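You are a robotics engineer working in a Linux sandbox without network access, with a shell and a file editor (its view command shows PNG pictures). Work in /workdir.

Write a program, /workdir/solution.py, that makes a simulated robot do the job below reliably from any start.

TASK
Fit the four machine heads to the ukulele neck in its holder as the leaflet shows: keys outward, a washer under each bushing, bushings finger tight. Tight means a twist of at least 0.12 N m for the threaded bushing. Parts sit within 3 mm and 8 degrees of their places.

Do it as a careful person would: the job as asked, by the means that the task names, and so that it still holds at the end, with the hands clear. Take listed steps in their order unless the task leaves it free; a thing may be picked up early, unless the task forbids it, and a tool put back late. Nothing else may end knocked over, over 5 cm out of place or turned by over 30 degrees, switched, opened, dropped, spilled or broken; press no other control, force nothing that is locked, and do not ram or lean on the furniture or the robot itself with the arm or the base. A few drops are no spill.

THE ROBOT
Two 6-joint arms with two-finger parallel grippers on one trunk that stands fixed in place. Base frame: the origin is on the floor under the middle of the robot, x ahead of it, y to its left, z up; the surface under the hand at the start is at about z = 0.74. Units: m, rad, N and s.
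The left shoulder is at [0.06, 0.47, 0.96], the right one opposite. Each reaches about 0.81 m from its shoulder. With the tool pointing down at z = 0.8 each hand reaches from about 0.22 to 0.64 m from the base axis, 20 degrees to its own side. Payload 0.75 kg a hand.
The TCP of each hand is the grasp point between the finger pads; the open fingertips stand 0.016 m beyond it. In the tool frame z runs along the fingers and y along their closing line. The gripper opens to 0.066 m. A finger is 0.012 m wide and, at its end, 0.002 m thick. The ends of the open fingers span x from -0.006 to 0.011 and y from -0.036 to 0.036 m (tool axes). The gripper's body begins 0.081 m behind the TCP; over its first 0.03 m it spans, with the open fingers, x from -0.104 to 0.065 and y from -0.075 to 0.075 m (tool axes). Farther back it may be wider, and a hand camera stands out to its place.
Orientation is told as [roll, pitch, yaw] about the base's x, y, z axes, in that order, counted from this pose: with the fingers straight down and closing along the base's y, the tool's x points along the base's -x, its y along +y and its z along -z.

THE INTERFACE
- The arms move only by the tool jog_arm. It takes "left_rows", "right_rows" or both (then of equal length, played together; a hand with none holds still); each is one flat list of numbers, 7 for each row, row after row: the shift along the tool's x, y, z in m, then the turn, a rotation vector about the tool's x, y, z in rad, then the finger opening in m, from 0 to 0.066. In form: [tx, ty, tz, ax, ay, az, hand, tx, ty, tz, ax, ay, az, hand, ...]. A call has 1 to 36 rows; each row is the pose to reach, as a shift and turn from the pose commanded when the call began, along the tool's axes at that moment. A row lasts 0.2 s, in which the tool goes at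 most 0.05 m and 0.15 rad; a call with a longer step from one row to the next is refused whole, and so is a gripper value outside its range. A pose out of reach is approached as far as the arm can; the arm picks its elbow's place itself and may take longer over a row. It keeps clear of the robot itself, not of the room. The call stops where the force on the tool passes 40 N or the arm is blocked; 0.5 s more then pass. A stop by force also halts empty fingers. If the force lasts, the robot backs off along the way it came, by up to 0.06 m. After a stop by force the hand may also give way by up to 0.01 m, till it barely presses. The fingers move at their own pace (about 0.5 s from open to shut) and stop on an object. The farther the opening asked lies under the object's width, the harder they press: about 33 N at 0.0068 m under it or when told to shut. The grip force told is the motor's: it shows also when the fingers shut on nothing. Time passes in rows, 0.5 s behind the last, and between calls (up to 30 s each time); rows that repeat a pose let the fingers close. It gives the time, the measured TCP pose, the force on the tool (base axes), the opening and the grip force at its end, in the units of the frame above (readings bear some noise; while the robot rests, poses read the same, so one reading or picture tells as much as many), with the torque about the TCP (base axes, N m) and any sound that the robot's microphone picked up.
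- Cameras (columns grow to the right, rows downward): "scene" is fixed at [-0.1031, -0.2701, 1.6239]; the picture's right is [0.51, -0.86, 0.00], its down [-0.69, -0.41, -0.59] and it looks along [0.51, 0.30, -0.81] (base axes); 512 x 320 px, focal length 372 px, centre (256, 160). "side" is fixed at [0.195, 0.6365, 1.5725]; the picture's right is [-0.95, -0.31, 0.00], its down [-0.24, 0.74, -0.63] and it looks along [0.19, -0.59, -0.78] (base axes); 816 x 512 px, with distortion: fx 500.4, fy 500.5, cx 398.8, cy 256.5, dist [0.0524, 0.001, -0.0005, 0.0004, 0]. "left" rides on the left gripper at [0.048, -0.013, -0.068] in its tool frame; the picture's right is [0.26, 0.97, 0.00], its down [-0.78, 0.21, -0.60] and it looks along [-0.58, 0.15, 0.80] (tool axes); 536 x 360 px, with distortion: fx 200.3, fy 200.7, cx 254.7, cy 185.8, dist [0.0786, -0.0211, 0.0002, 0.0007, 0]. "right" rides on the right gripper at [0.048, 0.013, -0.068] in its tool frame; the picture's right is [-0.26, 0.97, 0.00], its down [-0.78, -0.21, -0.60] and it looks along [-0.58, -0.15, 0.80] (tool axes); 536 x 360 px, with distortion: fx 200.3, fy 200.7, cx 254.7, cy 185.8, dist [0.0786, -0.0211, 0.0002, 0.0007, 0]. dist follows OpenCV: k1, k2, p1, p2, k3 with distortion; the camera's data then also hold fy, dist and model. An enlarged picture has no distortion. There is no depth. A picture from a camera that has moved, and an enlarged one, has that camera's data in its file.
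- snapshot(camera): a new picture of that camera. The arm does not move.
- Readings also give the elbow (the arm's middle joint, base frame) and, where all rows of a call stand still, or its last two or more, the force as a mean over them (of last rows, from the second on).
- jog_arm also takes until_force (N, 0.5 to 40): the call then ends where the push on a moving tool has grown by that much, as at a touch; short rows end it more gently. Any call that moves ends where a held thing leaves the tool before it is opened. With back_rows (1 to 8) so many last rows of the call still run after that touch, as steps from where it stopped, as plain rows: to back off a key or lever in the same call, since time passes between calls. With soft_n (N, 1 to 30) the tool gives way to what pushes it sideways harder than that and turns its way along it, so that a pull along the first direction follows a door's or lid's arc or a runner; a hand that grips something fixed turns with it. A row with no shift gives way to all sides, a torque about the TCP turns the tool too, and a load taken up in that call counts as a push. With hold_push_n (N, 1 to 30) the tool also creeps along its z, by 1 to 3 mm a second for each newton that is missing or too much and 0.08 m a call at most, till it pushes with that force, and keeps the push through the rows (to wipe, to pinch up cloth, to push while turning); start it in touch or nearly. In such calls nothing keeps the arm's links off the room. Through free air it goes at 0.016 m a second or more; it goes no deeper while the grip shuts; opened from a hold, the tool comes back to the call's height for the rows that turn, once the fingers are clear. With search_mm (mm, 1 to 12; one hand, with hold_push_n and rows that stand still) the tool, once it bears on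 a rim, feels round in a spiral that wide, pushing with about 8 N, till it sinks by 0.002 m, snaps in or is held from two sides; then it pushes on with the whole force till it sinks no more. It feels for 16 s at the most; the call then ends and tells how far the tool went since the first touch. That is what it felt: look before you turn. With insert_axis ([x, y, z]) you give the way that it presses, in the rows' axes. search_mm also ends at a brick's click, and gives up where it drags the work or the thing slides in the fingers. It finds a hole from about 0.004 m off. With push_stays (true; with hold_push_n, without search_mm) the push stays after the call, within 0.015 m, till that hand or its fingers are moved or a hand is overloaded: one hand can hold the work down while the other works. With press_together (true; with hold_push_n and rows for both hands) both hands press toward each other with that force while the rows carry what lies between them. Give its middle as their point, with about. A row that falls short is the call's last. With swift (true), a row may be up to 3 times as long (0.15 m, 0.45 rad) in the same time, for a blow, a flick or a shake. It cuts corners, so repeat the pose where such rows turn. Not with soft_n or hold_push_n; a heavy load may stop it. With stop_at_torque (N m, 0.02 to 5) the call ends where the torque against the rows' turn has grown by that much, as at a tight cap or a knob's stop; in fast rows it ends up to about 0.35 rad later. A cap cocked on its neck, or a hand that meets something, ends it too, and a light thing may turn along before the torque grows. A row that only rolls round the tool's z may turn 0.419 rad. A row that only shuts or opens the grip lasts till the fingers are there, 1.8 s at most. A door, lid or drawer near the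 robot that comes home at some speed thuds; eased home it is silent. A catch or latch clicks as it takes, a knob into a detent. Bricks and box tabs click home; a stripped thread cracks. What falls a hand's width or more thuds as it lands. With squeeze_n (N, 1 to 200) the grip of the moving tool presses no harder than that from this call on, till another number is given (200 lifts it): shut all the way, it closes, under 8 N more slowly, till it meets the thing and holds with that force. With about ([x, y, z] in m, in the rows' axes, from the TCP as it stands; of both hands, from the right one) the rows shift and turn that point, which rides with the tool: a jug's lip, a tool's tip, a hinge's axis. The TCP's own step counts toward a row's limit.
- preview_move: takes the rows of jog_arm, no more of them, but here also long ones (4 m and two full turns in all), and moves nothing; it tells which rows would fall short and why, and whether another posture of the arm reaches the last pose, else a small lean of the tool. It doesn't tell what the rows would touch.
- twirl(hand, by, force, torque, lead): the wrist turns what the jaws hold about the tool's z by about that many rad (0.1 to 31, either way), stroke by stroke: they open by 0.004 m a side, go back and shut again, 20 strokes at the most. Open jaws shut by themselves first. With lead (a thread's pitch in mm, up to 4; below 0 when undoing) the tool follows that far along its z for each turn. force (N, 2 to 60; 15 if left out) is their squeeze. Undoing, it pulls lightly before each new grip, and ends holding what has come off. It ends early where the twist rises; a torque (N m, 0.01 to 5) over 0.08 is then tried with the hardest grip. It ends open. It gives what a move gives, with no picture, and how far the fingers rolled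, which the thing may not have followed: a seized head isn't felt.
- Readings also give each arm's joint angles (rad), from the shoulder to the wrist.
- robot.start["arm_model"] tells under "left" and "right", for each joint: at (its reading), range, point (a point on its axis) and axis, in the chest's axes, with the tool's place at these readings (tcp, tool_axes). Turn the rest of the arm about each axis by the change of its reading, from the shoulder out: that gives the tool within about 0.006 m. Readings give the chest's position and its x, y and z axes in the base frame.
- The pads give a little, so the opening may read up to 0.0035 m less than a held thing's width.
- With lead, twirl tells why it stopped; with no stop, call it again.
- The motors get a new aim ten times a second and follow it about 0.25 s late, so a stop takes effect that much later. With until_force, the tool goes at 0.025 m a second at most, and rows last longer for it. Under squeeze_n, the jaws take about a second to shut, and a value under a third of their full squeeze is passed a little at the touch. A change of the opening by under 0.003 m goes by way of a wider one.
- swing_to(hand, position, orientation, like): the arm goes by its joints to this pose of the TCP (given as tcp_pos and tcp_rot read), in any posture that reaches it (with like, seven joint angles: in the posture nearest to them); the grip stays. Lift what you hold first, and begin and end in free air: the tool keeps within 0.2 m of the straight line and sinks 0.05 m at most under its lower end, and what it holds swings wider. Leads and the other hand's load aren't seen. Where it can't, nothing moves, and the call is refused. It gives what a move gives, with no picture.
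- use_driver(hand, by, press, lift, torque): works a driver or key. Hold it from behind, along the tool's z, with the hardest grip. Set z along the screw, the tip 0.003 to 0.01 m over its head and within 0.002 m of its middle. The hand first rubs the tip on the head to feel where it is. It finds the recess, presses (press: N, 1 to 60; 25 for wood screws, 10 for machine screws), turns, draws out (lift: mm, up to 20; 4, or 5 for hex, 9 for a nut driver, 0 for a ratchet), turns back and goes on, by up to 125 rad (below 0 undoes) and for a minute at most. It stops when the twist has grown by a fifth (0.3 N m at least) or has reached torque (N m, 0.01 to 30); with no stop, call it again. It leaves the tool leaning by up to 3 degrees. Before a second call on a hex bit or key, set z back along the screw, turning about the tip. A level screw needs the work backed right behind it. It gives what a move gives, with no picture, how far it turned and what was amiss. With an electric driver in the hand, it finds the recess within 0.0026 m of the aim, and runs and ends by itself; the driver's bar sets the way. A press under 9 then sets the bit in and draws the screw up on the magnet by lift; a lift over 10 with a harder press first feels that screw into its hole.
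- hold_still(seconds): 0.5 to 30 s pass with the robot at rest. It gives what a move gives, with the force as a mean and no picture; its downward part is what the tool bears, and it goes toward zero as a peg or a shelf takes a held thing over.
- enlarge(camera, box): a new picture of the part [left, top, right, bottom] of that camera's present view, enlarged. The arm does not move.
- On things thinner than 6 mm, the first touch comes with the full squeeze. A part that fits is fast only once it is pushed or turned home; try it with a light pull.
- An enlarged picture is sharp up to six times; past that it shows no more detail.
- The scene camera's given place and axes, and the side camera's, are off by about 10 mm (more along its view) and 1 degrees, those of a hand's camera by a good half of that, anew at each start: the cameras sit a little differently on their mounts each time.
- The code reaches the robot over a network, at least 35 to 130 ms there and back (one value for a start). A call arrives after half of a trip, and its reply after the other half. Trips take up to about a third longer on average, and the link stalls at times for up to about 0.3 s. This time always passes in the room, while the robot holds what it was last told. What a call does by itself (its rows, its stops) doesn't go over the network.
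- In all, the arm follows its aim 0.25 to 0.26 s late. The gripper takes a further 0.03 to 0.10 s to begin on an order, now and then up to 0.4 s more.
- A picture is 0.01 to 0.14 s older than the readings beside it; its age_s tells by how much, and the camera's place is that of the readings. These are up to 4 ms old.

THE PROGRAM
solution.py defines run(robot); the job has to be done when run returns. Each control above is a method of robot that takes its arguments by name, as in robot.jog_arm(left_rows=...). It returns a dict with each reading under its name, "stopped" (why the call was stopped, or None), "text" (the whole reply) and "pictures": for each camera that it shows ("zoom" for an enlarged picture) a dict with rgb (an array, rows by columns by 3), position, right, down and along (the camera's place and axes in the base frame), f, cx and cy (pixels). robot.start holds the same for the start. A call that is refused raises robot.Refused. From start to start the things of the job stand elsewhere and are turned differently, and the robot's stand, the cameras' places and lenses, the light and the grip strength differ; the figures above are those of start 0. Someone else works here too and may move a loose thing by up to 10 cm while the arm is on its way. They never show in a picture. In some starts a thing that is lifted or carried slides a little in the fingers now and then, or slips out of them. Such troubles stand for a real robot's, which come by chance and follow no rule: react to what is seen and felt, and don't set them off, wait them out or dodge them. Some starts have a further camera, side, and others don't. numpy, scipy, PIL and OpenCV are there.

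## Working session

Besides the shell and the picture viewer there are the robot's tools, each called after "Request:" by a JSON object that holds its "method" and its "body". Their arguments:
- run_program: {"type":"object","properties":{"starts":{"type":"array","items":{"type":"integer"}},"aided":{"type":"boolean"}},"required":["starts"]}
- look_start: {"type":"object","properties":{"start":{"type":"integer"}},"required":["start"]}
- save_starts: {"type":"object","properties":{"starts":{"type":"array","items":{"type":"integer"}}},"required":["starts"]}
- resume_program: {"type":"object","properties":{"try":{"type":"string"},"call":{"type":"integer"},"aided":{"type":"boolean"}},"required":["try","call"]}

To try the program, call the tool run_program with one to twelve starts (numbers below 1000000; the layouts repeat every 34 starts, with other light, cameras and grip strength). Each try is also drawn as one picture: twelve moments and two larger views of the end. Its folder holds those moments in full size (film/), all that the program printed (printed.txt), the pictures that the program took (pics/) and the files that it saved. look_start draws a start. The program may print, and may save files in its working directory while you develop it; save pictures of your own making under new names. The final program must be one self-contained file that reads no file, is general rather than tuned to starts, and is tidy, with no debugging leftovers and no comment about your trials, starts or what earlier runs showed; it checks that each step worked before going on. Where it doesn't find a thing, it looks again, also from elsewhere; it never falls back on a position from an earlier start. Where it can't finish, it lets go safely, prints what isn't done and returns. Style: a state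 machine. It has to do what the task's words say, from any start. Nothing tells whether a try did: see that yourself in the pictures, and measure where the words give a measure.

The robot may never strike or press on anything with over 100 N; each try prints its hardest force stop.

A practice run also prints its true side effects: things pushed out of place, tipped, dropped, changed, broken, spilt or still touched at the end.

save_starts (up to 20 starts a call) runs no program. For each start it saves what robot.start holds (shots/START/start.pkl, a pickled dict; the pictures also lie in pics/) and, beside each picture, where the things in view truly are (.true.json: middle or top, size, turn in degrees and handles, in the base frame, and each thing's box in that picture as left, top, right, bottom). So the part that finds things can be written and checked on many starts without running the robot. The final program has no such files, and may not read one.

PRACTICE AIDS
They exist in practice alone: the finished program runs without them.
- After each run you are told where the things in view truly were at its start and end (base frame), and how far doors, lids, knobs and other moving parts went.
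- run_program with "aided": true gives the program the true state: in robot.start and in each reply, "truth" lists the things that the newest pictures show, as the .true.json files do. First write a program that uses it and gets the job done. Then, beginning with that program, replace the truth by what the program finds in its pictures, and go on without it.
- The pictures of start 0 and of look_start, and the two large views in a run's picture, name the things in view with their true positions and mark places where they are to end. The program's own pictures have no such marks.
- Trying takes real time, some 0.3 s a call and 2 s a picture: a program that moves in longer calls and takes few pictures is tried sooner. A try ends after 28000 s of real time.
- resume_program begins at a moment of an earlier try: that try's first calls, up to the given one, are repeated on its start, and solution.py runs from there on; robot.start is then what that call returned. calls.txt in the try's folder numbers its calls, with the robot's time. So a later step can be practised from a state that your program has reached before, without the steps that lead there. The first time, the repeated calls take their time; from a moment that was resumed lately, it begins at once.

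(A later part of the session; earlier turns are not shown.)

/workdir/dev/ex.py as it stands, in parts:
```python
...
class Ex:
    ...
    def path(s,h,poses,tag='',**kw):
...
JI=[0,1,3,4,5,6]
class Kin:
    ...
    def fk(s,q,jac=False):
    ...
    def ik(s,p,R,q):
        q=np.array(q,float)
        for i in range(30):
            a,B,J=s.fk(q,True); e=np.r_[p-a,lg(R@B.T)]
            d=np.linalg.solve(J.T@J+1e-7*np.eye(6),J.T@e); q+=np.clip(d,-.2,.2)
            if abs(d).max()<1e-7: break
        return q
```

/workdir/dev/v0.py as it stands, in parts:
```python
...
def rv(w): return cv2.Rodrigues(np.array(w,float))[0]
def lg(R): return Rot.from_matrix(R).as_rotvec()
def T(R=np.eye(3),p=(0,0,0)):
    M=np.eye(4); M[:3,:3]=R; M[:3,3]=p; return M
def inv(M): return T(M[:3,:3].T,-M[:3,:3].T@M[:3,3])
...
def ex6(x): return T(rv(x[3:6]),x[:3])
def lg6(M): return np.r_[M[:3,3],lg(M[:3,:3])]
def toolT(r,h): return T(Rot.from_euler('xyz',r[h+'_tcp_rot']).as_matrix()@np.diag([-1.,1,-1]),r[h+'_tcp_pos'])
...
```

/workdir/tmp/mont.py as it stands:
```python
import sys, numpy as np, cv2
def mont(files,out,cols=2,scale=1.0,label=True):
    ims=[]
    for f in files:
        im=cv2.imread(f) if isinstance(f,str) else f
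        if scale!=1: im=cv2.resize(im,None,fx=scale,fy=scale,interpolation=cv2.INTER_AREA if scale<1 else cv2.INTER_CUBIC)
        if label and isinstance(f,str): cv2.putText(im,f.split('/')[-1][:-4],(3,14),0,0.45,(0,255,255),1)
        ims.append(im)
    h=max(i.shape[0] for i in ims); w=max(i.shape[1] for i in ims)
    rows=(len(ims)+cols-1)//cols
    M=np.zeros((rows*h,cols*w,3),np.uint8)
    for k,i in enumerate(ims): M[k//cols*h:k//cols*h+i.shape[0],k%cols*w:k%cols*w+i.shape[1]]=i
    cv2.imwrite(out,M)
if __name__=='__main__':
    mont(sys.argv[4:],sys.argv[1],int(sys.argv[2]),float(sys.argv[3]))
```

View /workdir/tmp/m.png

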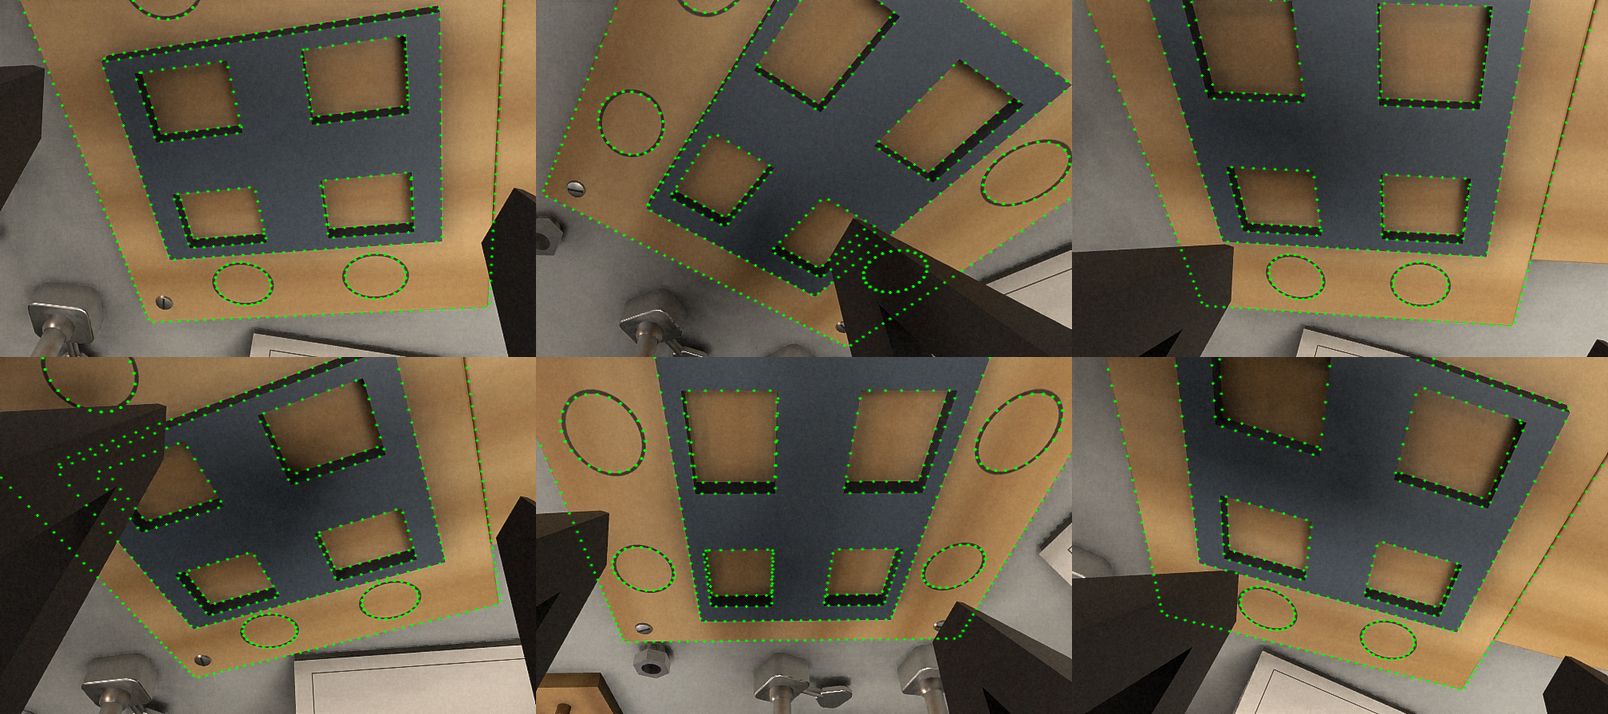

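```bash
cd /workdir; cat > tmp/kin1.py <<'EOF'
import sys; sys.path[:0]=['/workdir/dev','/workdir/tmp']
from v0 import *
from ex import Kin,JI
from scipy.optimize import least_squares
D=pickle.load(open('tmp/nestposes.pkl','rb'))
for s in D:
  model,R=D[s]
  for h in ('left','right'):
    K=Kin(model[h]); rows=[]; qp=None
    for c,r,Tc,M,n,cmd in R:
        if c!=h: continue
        Tt=toolT(r,h); q=K.ik(Tt[:3,3],Tt[:3,:3],np.array(r[h+'_joint angles'])[JI]); dq=np.zeros(6) if qp is None else q-qp; qp=q
        if n>230: rows.append((q,Tt,inv(Tt)@Tc,M,dq,n))
    X0=rows[0][2]; W0=rows[0][1]@X0@rows[0][3]
    if s==0 and h=='left':
        for q,Tt,X,M,dq,n in rows[:14]:
            W=Tt@X@M; print(n,np.round(q,2),W[:3,3]*1000,np.degrees(lg(W[:3,:3]@rv([0,0,np.pi/2]))))
    def grav(q):
        p,Rr,J=K.fk(q,True); w=p-0.1*Rr[:,2]
        return np.array([0,J[2,1],J[2,2],J[2,3],J[2,4],0])
    def res(x,mode):
        W=T(rv([0,0,x[3]]),x[:3]); X=X0@ex6(x[4:10]); o=[]
        for q,Tt,_,M,dq,n in rows:
            qq=q+x[10:16]
            if mode>=1: qq=qq+x[16:22]*grav(q)
            if mode>=2: qq=qq+x[22:28]*np.tanh(dq/0.01)
            if mode>=3: qq=qq+x[28:34]*np.tanh(grav(q)/0.005)
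            if mode>=4: qq=qq+x[34:40]*(q-rows[0][0])
            p,Rr=K.fk(qq); E=lg6(inv(W)@T(Rr,p)@X@M); o.append(np.r_[E[:3]*1000,np.degrees(E[3:])*2])
        return np.r_[np.ravel(o),x[4:7]/0.01,x[7:10]/0.02,x[10:]/0.2]
    for mode in (0,1,2,3,4):
        x=np.r_[W0[:3,3],-np.pi/2,np.zeros(36)]; o=least_squares(res,x,args=(mode,),loss='soft_l1',x_scale=0.01,max_nfev=15); x=o.x
        e=o.fun[:6*len(rows)].reshape(-1,6); print(s,h,len(rows),mode,'rms',np.sqrt((e**2).mean(0))/[1,1,1,2,2,2])
    print('   W',x[:3]*1000,'cam',x[4:7]*1000,np.degrees(x[7:10]),'\n   off',np.degrees(x[10:16]),'grav',np.degrees(x[16:22]),'\n   back',np.degrees(x[22:28]),'gsign',np.degrees(x[28:34]),'scale',x[34:40]*100)
EOF
time python3 tmp/kin1.py
```

```text
464 [0.86 0.67 1.14 0.1  1.23 0.41] [449.35  26.69 770.36] [-0.07  0.74  1.53]
240 [ 0.82  0.83  1.16 -0.18  0.78  0.43] [448.99  25.77 768.36] [-0.39  0.65  1.84]
366 [0.85 0.95 0.72 0.06 1.59 0.99] [449.13  21.85 771.87] [0.14 0.87 1.3 ]
381 [ 0.83  0.81  1.02  0.21  1.25 -0.55] [455.13  28.23 770.2 ] [-0.36  0.48  1.59]
376 [ 0.82  0.81  1.01  0.21  1.25 -0.56] [455.33  28.17 770.09] [-0.36  0.49  1.58]
366 [ 0.86  0.7   1.14 -0.12  1.1   0.69] [447.49  24.31 769.22] [-0.21  0.83  1.6 ]
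355 [ 0.9   0.8   0.92 -0.04  1.43  1.14] [447.17  21.85 770.32] [0.08 0.98 1.41]
402 [ 0.88  0.79  1.11 -0.07  1.19  0.34] [450.52  26.15 770.62] [-0.16  0.53  1.59]
436 [ 0.74  0.69  1.29  0.3   0.93 -1.2 ] [458.43  27.69 769.98] [-0.74  0.62  1.71]
437 [ 0.73  0.69  1.3   0.3   0.92 -1.21] [458.39  27.71 770.19] [-0.75  0.58  1.68]
417 [0.88 0.85 0.9  0.02 1.28 1.1 ] [446.75  22.32 770.7 ] [-0.06  1.06  1.46]
376 [ 0.91  0.75  1.14 -0.21  1.07  1.01] [446.56  23.16 768.6 ] [-0.19  0.89  1.66]
329 [ 0.87  0.98  0.78 -0.14  1.36  1.31] [447.72  19.31 769.95] [-0.15  1.01  1.48]
352 [0.82 0.98 0.78 0.02 1.29 0.97] [448.08  21.75 771.15] [-0.16  0.98  1.46]
0 left 35 0 rms [0.12 0.14 0.11 0.06 0.04 0.05]
0 left 35 1 rms [0.12 0.14 0.11 0.05 0.04 0.05]
0 left 35 2 rms [0.11 0.14 0.11 0.05 0.04 0.05]
0 left 35 3 rms [0.11 0.13 0.11 0.05 0.04 0.05]
0 left 35 4 rms [0.09 0.13 0.1  0.05 0.04 0.05]
   W [458.49  23.01 765.84] cam [-2.16  0.58  8.86] [ 0.18 -0.38 -0.23] 
   off [-0.   -0.19  0.05 -1.06  0.03 -0.84] grav [-0.   -0.56  0.78  1.6   1.76 -0.  ] 
   back [-0.    0.    0.02  0.01  0.02  0.01] gsign [-0.    0.19 -0.05 -0.02 -0.02  0.  ] scale [ 0.18 -0.16 -0.13 -0.05 -0.35  0.01]
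0 right 20 0 rms [0.11 0.12 0.13 0.05 0.06 0.05]
0 right 20 1 rms [0.1  0.13 0.13 0.05 0.06 0.05]
0 right 20 2 rms [0.1  0.12 0.12 0.05 0.06 0.04]
0 right 20 3 rms [0.1  0.13 0.13 0.05 0.06 0.04]
0 right 20 4 rms [0.1  0.11 0.12 0.05 0.05 0.04]
   W [448.65  22.33 765.04] cam [ 6.68 -0.02  7.67] [-0.49  0.17  0.07] 
   off [-0.    0.02 -0.18  0.62  1.75  1.68] grav [-0.   -0.03 -0.31 -0.52 -0.43 -0.  ] 
   back [ 0.01 -0.    0.    0.01 -0.    0.  ] gsign [-0.   -0.02  0.18 -0.02 -0.   -0.  ] scale [-0.23  0.14  0.14  0.17  0.3  -0.08]
3 left 33 0 rms [0.4  0.18 0.25 0.11 0.2  0.13]
3 left 33 1 rms [0.39 0.18 0.25 0.11 0.2  0.13]
3 left 33 2 rms [0.39 0.16 0.24 0.11 0.2  0.12]
3 left 33 3 rms [0.39 0.15 0.24 0.11 0.2  0.12]
3 left 33 4 rms [0.37 0.15 0.24 0.11 0.2  0.12]
   W [454.56  58.41 764.33] cam [-6.62 -1.36  3.25] [0.27 0.38 0.38] 
   off [ 0.    0.25 -0.49  3.54 -0.87 -1.02] grav [ 0.    0.39 -0.35  1.22  0.73 -0.  ] 
   back [-0.    0.   -0.01  0.02 -0.01 -0.02] gsign [-0.   -0.25  0.49 -0.    0.02  0.  ] scale [-0.36 -0.18 -0.09 -0.29 -0.15 -0.04]
3 right 13 0 rms [0.27 0.3  0.22 0.11 0.12 0.1 ]
3 right 13 1 rms [0.26 0.3  0.18 0.1  0.12 0.08]
3 right 13 2 rms [0.25 0.38 0.21 0.07 0.13 0.07]
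3 right 13 3 rms [0.36 0.32 0.42 0.41 0.23 0.12]
3 right 13 4 rms [0.19 0.24 0.23 0.08 0.12 0.05]
   W [454.78  66.39 764.62] cam [ 9.9  -2.51  5.86] [-0.56 -0.32 -0.31] 
   off [ 0.45  0.3  -0.55 -3.3   0.63  0.17] grav [ 0.   -0.69 -0.22  0.01 -0.26 -0.  ] 
   back [-0.01 -0.   -0.01 -0.01  0.06  0.02] gsign [-0.   -0.3   0.55 -0.13 -0.65  0.  ] scale [-0.55  0.02  0.38  0.98  0.04 -0.19]
6 left 33 0 rms [0.16 0.15 0.22 0.09 0.07 0.05]
6 left 33 1 rms [0.15 0.14 0.22 0.1  0.07 0.04]
6 left 33 2 rms [0.19 0.19 0.23 0.1  0.07 0.08]
6 left 33 3 rms [0.16 0.14 0.21 0.09 0.07 0.04]
6 left 33 4 rms [0.14 0.14 0.22 0.1  0.06 0.04]
   W [460.02  21.27 767.08] cam [-1.47 -4.46  0.52] [-0.83 -0.89  1.13] 
   off [ 0.07 -0.08  0.03 -0.8  -1.33 -2.15] grav [-0.   -0.03 -0.01  0.04  0.07  0.  ] 
   back [0.01 0.01 0.01 0.02 0.01 0.04] gsign [ 0.    0.08 -0.03 -0.02  0.01  0.  ] scale [-0.36 -0.1  -0.14  0.25 -0.07 -0.14]
6 right 15 0 rms [0.76 0.43 0.7  0.26 0.49 0.31]
6 right 15 1 rms [0.71 0.41 0.61 0.25 0.47 0.3 ]
6 right 15 2 rms [0.73 0.43 0.63 0.26 0.47 0.3 ]
6 right 15 3 rms [0.72 0.43 0.63 0.25 0.47 0.3 ]
6 right 15 4 rms [0.66 0.37 0.61 0.27 0.47 0.3 ]
   W [453.58  20.68 761.84] cam [-4.14 -1.53 -5.83] [-0.09  0.21  0.29] 
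   off [-0.13  0.54 -0.46  0.44  1.01  1.21] grav [-0.    0.41 -0.02  0.33  1.13 -0.  ] 
   back [ 0.02  0.02  0.01  0.1  -0.04  0.09] gsign [ 0.   -0.54  0.46 -0.01  0.08 -0.  ] scale [-0.5  -1.65 -1.05  0.17 -0.89 -0.04]
14 left 36 0 rms [0.13 0.17 0.16 0.08 0.07 0.06]
14 left 36 1 rms [0.13 0.17 0.17 0.08 0.07 0.05]
14 left 36 2 rms [0.13 0.16 0.16 0.08 0.07 0.06]
14 left 36 3 rms [0.13 0.16 0.16 0.08 0.07 0.06]
14 left 36 4 rms [0.14 0.13 0.15 0.08 0.07 0.06]
   W [449.    12.21 764.02] cam [-3.66  3.12  1.64] [-0.59 -0.17 -0.04] 
   off [-0.    0.   -0.07  2.59  0.3  -2.68] grav [ 0.   -0.14  0.7   0.24 -0.14 -0.  ] 
   back [-0.   -0.   -0.01  0.01 -0.01 -0.  ] gsign [ 0.   -0.    0.07  0.02  0.01 -0.  ] scale [-0.35 -0.2  -0.03 -0.09 -0.02 -0.03]
14 right 16 0 rms [0.12 0.3  0.21 0.55 0.09 0.09]
14 right 16 1 rms [0.18 0.28 0.26 0.56 0.11 0.08]
14 right 16 2 rms [0.25 0.33 0.22 0.56 0.09 0.08]
14 right 16 3 rms [0.26 0.45 0.29 0.54 0.12 0.08]
14 right 16 4 rms [0.13 0.25 0.17 0.56 0.09 0.07]
   W [465.73  19.32 761.24] cam [  7.33   6.89 -19.09] [ 0.32  0.04 -0.06] 
   off [-0.13  0.58 -0.54 -0.44 -2.44 -0.07] grav [ 0.    1.09 -1.69 -1.55 -0.82  0.  ] 
   back [ 0.   -0.   -0.01  0.   -0.   -0.  ] gsign [-0.   -0.58  0.54  0.04 -0.02  0.  ] scale [0.23 0.52 0.55 0.2  0.65 0.02]
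real	1m43.796s
user	2m12.766s
sys	0m0.104s
```

```bash
cd /workdir; cat > tmp/sh.py <<'EOF'
import sys; sys.path[:0]=['/workdir/dev','/workdir/tmp']
import pickle,numpy as np,cv2
from mont import mont
L=pickle.load(open('runs/007_start0/log.pkl','rb'))['log']
def ims(tag): return [((l['pic']['rgb'][...,::-1]/255.)**0.75*255).astype(np.uint8) for l in L if l['tag']==tag]
mont(ims('head')[:6]+ims('bush')[:6],'tmp/m.png',3,1)
mont(ims('washer')[:6]+ims('board')+ims('hstock')[:3]+ims('neckmid')[2:]+ims('heel')[2:]+ims('cradle')[2:]+ims('holder')[2:],'tmp/m2.png',4,0.75)
EOF
python3 tmp/sh.py
```

```text
(no output)
```

View /workdir/tmp/m.png

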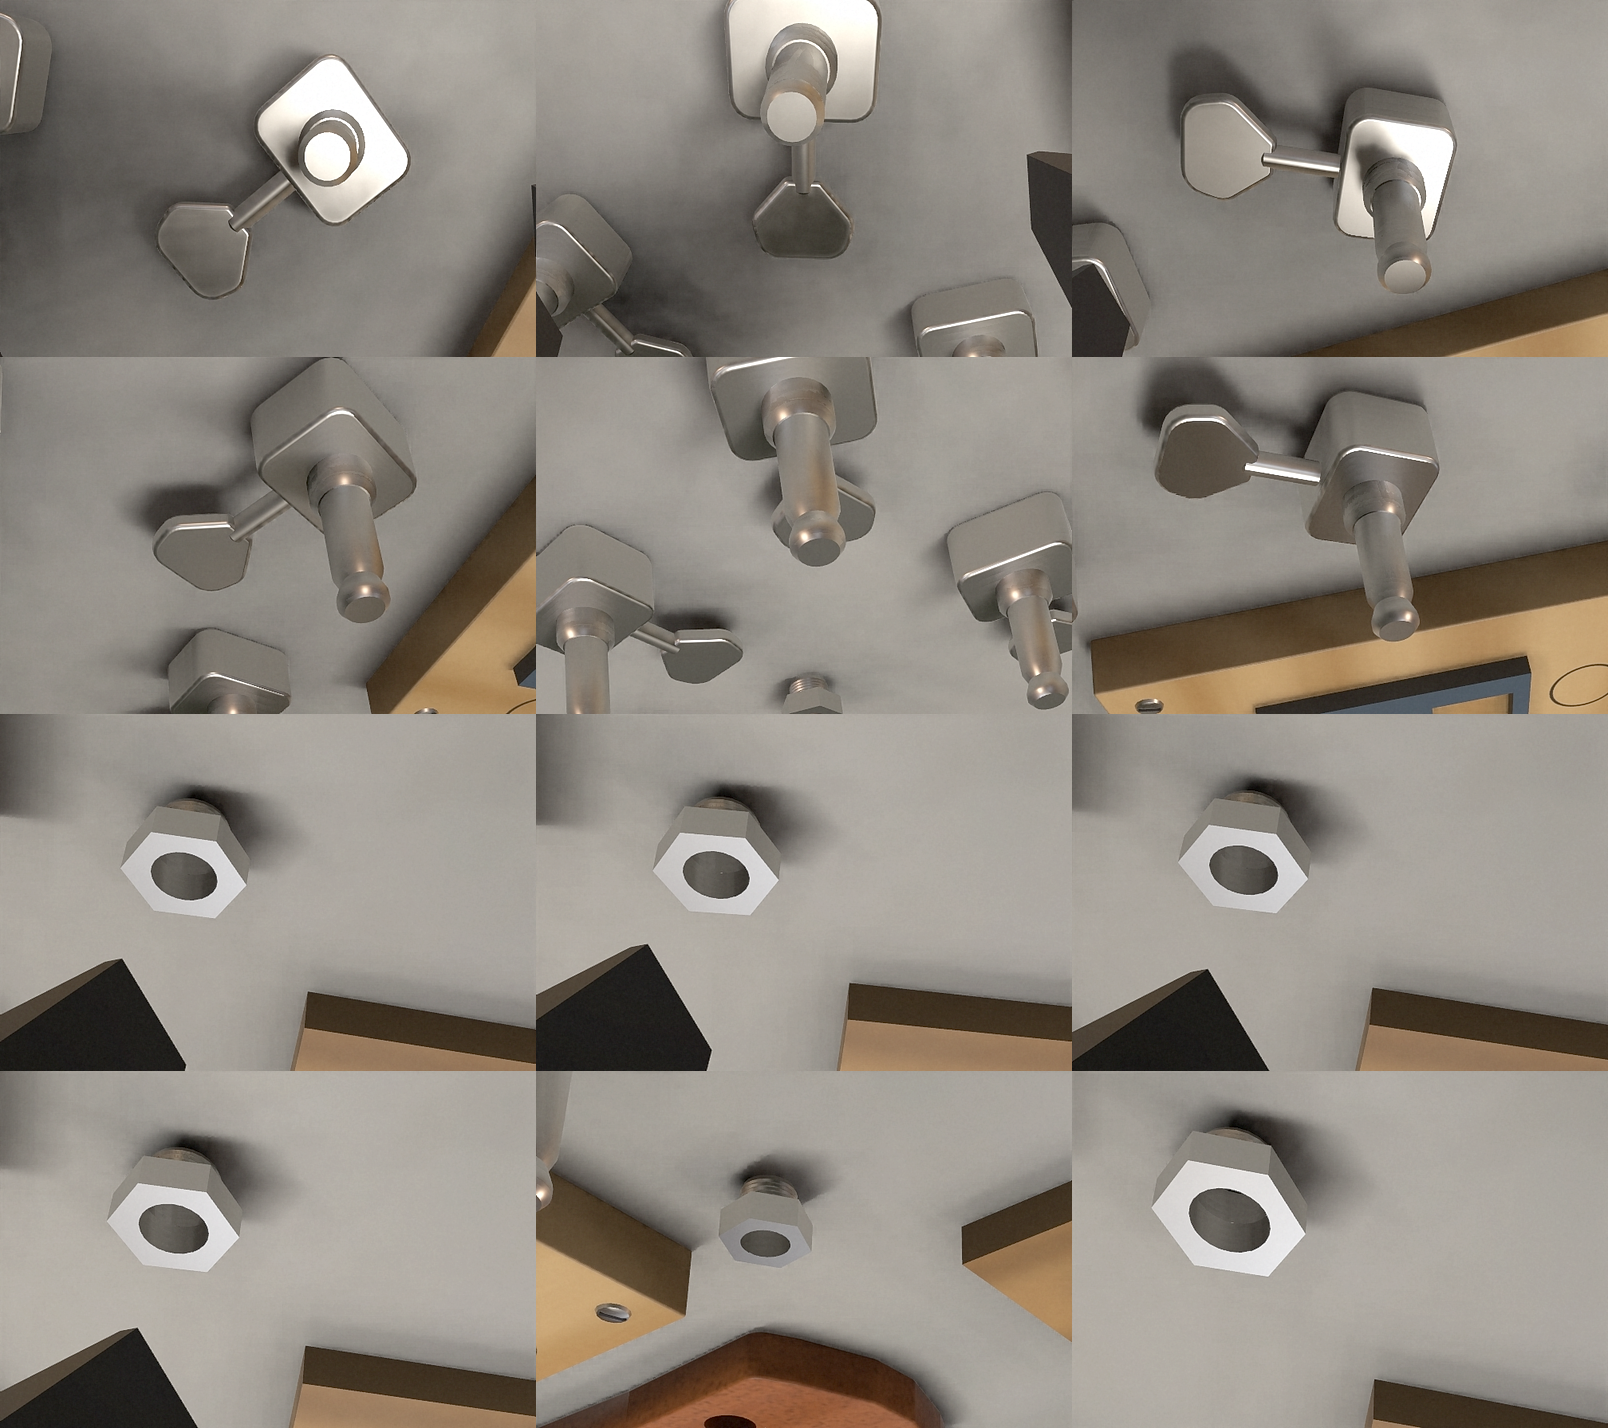

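View /workdir/tmp/m2.png

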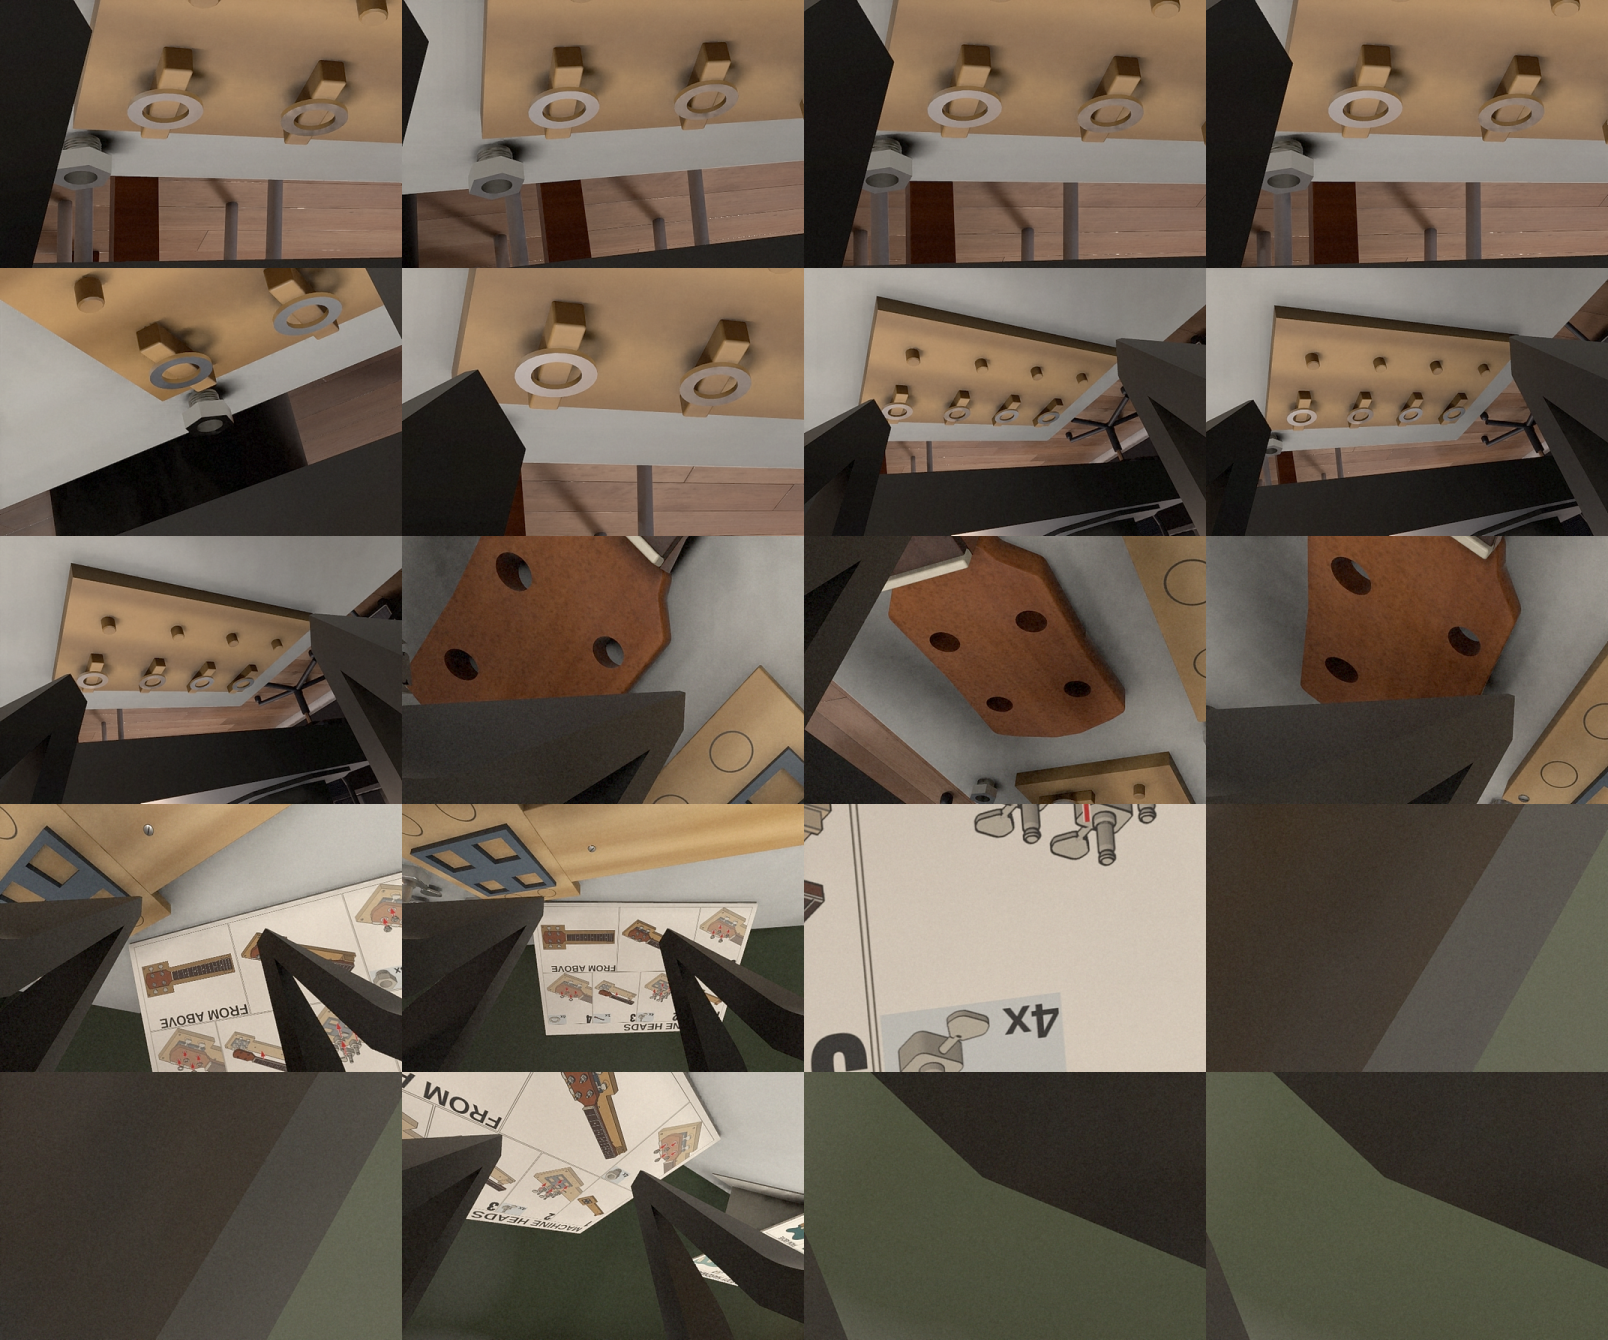

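```bash
cd /workdir; cat > tmp/fr.py <<'EOF'
import sys; sys.path[:0]=['/workdir/dev','/workdir/tmp']
from v0 import *
from ex import Kin,JI
for s in (0,3,6,14):
  D=pickle.load(open(f'runs/006_start{s}/log.pkl','rb'))
  for h,sl in (('left',slice(1,75)),('right',slice(78,None))):
    K=Kin(D['model'][h]); E=[];Q=[];TA=[];G=[]
    for l in D['log'][sl]:
        if 'pic' in l: continue
        r=l['r']; q=np.array(r[h+'_joint angles'])[JI]; qc=K.ik(*l['cmd'][h],q); Tt=toolT(r,h); qm=K.ik(Tt[:3,3],Tt[:3,:3],q)
        J=K.fk(q,True)[2]; E.append(qm-qc); Q.append(qc); TA.append(J.T@np.r_[r[h+'_force'],r[h+'_torque']]); G.append(qm-q)
    E=np.array(E)[1:]*1000; d=np.diff(Q,axis=0); TA=np.array(TA)[1:]
    print(s,h,'ik-read sd',np.std(G,0)*1000)
    for j in range(6):
        a=E[d[:,j]>0.04,j]; b=E[d[:,j]<-0.04,j]; c=np.polyfit(TA[:,j],E[:,j],1)
        if s in(0,3): print('   j',j,'up %.1f±%.1f down %.1f±%.1f'%(a.mean(),a.std(),b.mean(),b.std()),'vs torque',c,'resid %.1f'%np.std(E[:,j]-np.polyval(c,TA[:,j])))
  if s==0: print(D['model']['left']['axis'],D['model']['left']['point'])
EOF
python3 tmp/fr.py
```

```text
0 left ik-read sd [0.67 0.93 1.52 0.92 1.31 1.04]
   j 0 up -0.7±2.5 down 0.8±1.6 vs torque [0.61 0.18] resid 2.2
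   j 1 up -5.8±3.4 down 22.8±6.7 vs torque [-2.52  8.63] resid 13.2
   j 2 up -6.6±7.3 down 3.1±5.6 vs torque [ 1.59 -3.12] resid 5.4
   j 3 up 0.8±3.5 down 6.1±4.5 vs torque [3.07 3.65] resid 4.5
   j 4 up 0.5±3.9 down 6.4±4.8 vs torque [-0.56  3.63] resid 4.7
   j 5 up -3.6±2.2 down 5.9±4.1 vs torque [-40.36  -0.08] resid 5.1
0 right ik-read sd [0.67 0.91 1.62 0.95 0.92 1.01]
   j 0 up -0.4±1.4 down 1.2±1.0 vs torque [ 0.87 -0.28] resid 1.9
   j 1 up 6.6±6.1 down 28.4±11.3 vs torque [-0.95 19.81] resid 13.5
   j 2 up -8.7±8.6 down -11.5±11.5 vs torque [ 0.79 -9.82] resid 8.8
   j 3 up -8.8±2.7 down -3.8±3.0 vs torque [ 3.07 -7.46] resid 3.2
   j 4 up 6.9±6.6 down 9.9±4.5 vs torque [0.07 8.38] resid 5.5
   j 5 up -3.3±2.2 down 3.8±2.6 vs torque [-60.92  -0.22] resid 3.4
[[0.0, 0.0, -1.0], [0.8793, 0.4764, 0.0], [0.0, 0.0, 0.0], [0.8793, 0.4764, 0.0], [-0.4742, 0.8753, -0.0948], [0.8793, 0.4763, -0.0001], [0.008, -0.0145, 0.9999]] [[0.06, 0.47, -0.048], [0.06, 0.47, 0.0], [0.06, 0.47, 0.0], [0.1414, 0.3198, 0.2537], [0.2362, 0.1448, 0.2727], [0.2836, 0.0572, 0.2822], [0.2828, 0.0588, 0.1774]]
3 left ik-read sd [0.66 0.9  1.25 0.98 1.23 1.32]
   j 0 up -0.2±1.9 down 0.0±2.9 vs torque [-0.43  0.17] resid 2.4
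   j 1 up -8.4±5.1 down 20.5±2.8 vs torque [-2.    6.74] resid 13.8
   j 2 up -7.2±5.7 down 6.8±8.6 vs torque [1.88 0.12] resid 7.5
   j 3 up 0.5±3.3 down 4.3±2.9 vs torque [1.62 1.96] resid 3.4
   j 4 up -1.7±6.3 down 4.0±6.7 vs torque [-0.6   0.47] resid 6.9
   j 5 up -1.0±2.6 down 1.7±4.6 vs torque [15.89  0.86] resid 3.9
3 right ik-read sd [0.66 1.16 2.22 1.13 1.73 1.3 ]
   j 0 up -2.4±2.0 down 0.9±1.7 vs torque [ 0.86 -0.8 ] resid 2.5
   j 1 up 3.5±8.1 down 20.0±11.5 vs torque [ 1.95 11.  ] resid 12.3
   j 2 up -6.0±8.6 down -11.0±19.5 vs torque [-0.31 -9.52] resid 15.9
   j 3 up -11.7±3.6 down -3.5±3.6 vs torque [11.84 -6.88] resid 4.3
   j 4 up 4.3±6.4 down 9.3±9.6 vs torque [0.71 7.59] resid 9.0
   j 5 up -2.2±3.1 down 5.1±4.7 vs torque [-59.19   1.13] resid 4.0
6 left ik-read sd [0.57 0.93 1.77 0.85 1.44 1.1 ]
6 right ik-read sd [0.76 0.93 1.5  1.1  1.11 1.17]
14 left ik-read sd [0.74 1.01 1.47 1.33 1.42 1.39]
14 right ik-read sd [0.63 1.18 2.61 1.04 1.72 1.3 ]
```

```bash
cd /workdir; cat > tmp/fr2.py <<'EOF'
import sys; sys.path[:0]=['/workdir/dev','/workdir/tmp']
from v0 import *
from ex import Kin,JI
for s in (3,):
  D=pickle.load(open(f'runs/006_start{s}/log.pkl','rb'))
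  for h,sl in (('left',slice(1,40)),('right',slice(78,None))):
    K=Kin(D['model'][h]); qp=None
    for l in D['log'][sl]:
        if 'pic' in l: continue
        r=l['r']; q=np.array(r[h+'_joint angles'])[JI]; qc=K.ik(*l['cmd'][h],q); Tt=toolT(r,h); qm=K.ik(Tt[:3,3],Tt[:3,:3],q)
        if qp is not None: print(h[0],np.round(qc[[2,4]],2),np.round((qc-qp)*1000).astype(int),np.round((qm-qc)*1000).astype(int),np.round((Tt[:3,3]-l['cmd'][h][0])*1000,1))
        qp=qc
EOF
python3 tmp/fr2.py
```

```text
l [1.67 0.65] [-155 -348  646  334 -697 -814] [-2 21 -9  4  7 -5] [-0.1  0.2 -8.2]
l [1.57 0.56] [  59  171 -103 -667  -90 1529] [ -1 -10   9   6  -5  -2] [-0.9  0.6  2.7]
l [1.35 1.05] [  80   43 -220  249  491  294] [ -1 -13  13  -3  -9  -2] [0.4 1.3 3.4]
l [1.33 1.05] [ -4  18 -15   0  -3  -4] [  2 -11  13  -2  -6   2] [-1.7  0.6  2.3]
l [1.54 0.84] [ -121  -189   209   376  -211 -1512] [ 3 16 -4  6 -2 -6] [-1.3 -1.8 -6.4]
l [1.33 0.86] [  62  239 -211 -541   22  993] [ -2 -15  17   5  -7   3] [-1.5  1.9  2.9]
l [1.19 0.94] [ -110    37  -140   371    82 -1184] [  2 -10  11   3  -3   4] [-2.  -0.1  2.4]
l [0.96 1.15] [  15  146 -229  144  210 -487] [-6 -3 -3  2  6  1] [2.2 1.9 2.6]
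l [1.   1.13] [ -4 -11  35   3 -23 -10] [-2  4 -9  1  9  4] [0.6 0.1 0.2]
l [1.17 1.06] [ 150 -151  171 -301  -67  965] [-2 20 -3  5 -9 -4] [  0.1   0.1 -10.5]
l [0.95 1.25] [ -74   70 -217  170  194   99] [ -3 -10  12  -1  -3  -2] [0.3 2.4 2.2]
l [1.06 1.3 ] [-11  24 106 -42  42 266] [ 1 -8  4  3 -8 -1] [ 0.1 -2.1  3.3]
l [1.14 1.11] [  73  -64   85  -38 -184  997] [-2 20  2  2 -1 -5] [ -1.5   2.6 -11.4]
l [1.16 1.11] [-11  -7  13   1  -6 -11] [ 1 19  1  1  0  0] [ -2.4   1.7 -10.9]
l [1.09 1.43] [ -57  -76  -70   79  328 -204] [-2 19  2  2  4  1] [ -1.6   2.3 -10.1]
l [1.   1.13] [  20  138  -85  -93 -303 -520] [-3 -5 -1  6 11  7] [-0.4  1.4  2.9]
l [0.88 1.28] [ 111   59 -124 -216  154  428] [ 4 -1 -3  0  5  2] [-1.8 -1.6  1.6]
l [1.06 1.36] [  88 -139  181  -82   82  392] [ 0 25 -7  0 -4  0] [  0.1  -0.5 -11.4]
l [1.01 1.39] [ -4  20 -45   1  23 -11] [ 4  5 15 -2 -8  7] [-2.8  1.1 -6.8]
r [0.69 1.4 ] [  15  -49  -76 -138  397 1536] [  1  15 -27  -8  19  -4] [ 0.9  0.2 -0.9]
r [0.56 1.18] [   28   108  -135   -26  -222 -1704] [  0  17 -37  -5  29  -3] [ 0.9 -0.5  0.3]
r [0.49 1.21] [ -9  32 -61   3  29  -9] [  1  25 -51  -6  29   0] [1.5 0.9 0.3]
r [0.86 1.03] [-123 -179  364  334 -177 -188] [  2  36 -19 -12  12   9] [ -1.6  -1.8 -17.5]
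r [1.27 0.68] [  29 -182  408 -160 -350    2] [-3 24 -8 -2 12  3] [ -0.7  -3.4 -13. ]
r [1.04 1.03] [ 107   11 -224 -355  352  968] [ 0 -2  1 -8  5  2] [ 0.8 -1.6  0.7]
r [0.64 1.35] [ -248   221  -404   649   318 -1550] [  1   9 -19  -8   9  10] [1.1 0.4 0.1]
r [0.59 1.36] [ -2  33 -49  -1  15   6] [  3   6 -14  -6   6   5] [0.1 1.  0.4]
r [1.18 0.76] [ 192 -275  589 -364 -607  664] [-1 26 -3  0  2 -7] [ -0.8  -2.2 -15. ]
r [0.88 1.15] [  57  111 -296 -286  397  745] [-2 -2  5 -6  1  1] [ 1.2 -2.3 -0.2]
r [1.16 0.6 ] [ -52   12  273  507 -553 -815] [  0  -1 -14 -11  10   9] [1.8 1.8 4.9]
r [1.23 0.8 ] [ 129  -48   71 -992  201 1986] [-6 -2  1 -2  1  0] [ 3.1 -2.5  0.7]
r [1.25 0.8 ] [  4 -21  27  -5  -3  10] [-6 19 -9 -2  5  1] [ 3.  -3.1 -8.4]
r [1.15 0.67] [  -45    -5  -106   391  -127 -1079] [  2  10  15 -12   0   6] [ -2.4  -4.4 -11.3]
r [1.37 0.55] [ -79 -166  223  163 -127   19] [ -3  20   7 -19  -1   8] [  0.8  -4.9 -14.3]
r [1.29 0.8 ] [ 124   89  -77 -435  254  554] [-3 -2  3  2 -1 -5] [ 1.1 -1.4  0.3]
r [1.02 1.01] [ -141    81  -276   579   213 -1223] [ 2 -4  5 -8  0  1] [-0.4 -0.9  0.4]
r [1.05 1.  ] [  9 -15  30  -3 -15  10] [ -3  15 -20  -4  17  -3] [ 2.7 -1.  -3.1]
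r [0.9  1.18] [  -9  -30 -149    1  179   -6] [ 0 34 -2 -5  0 -3] [  0.1  -1.4 -20.1]
```

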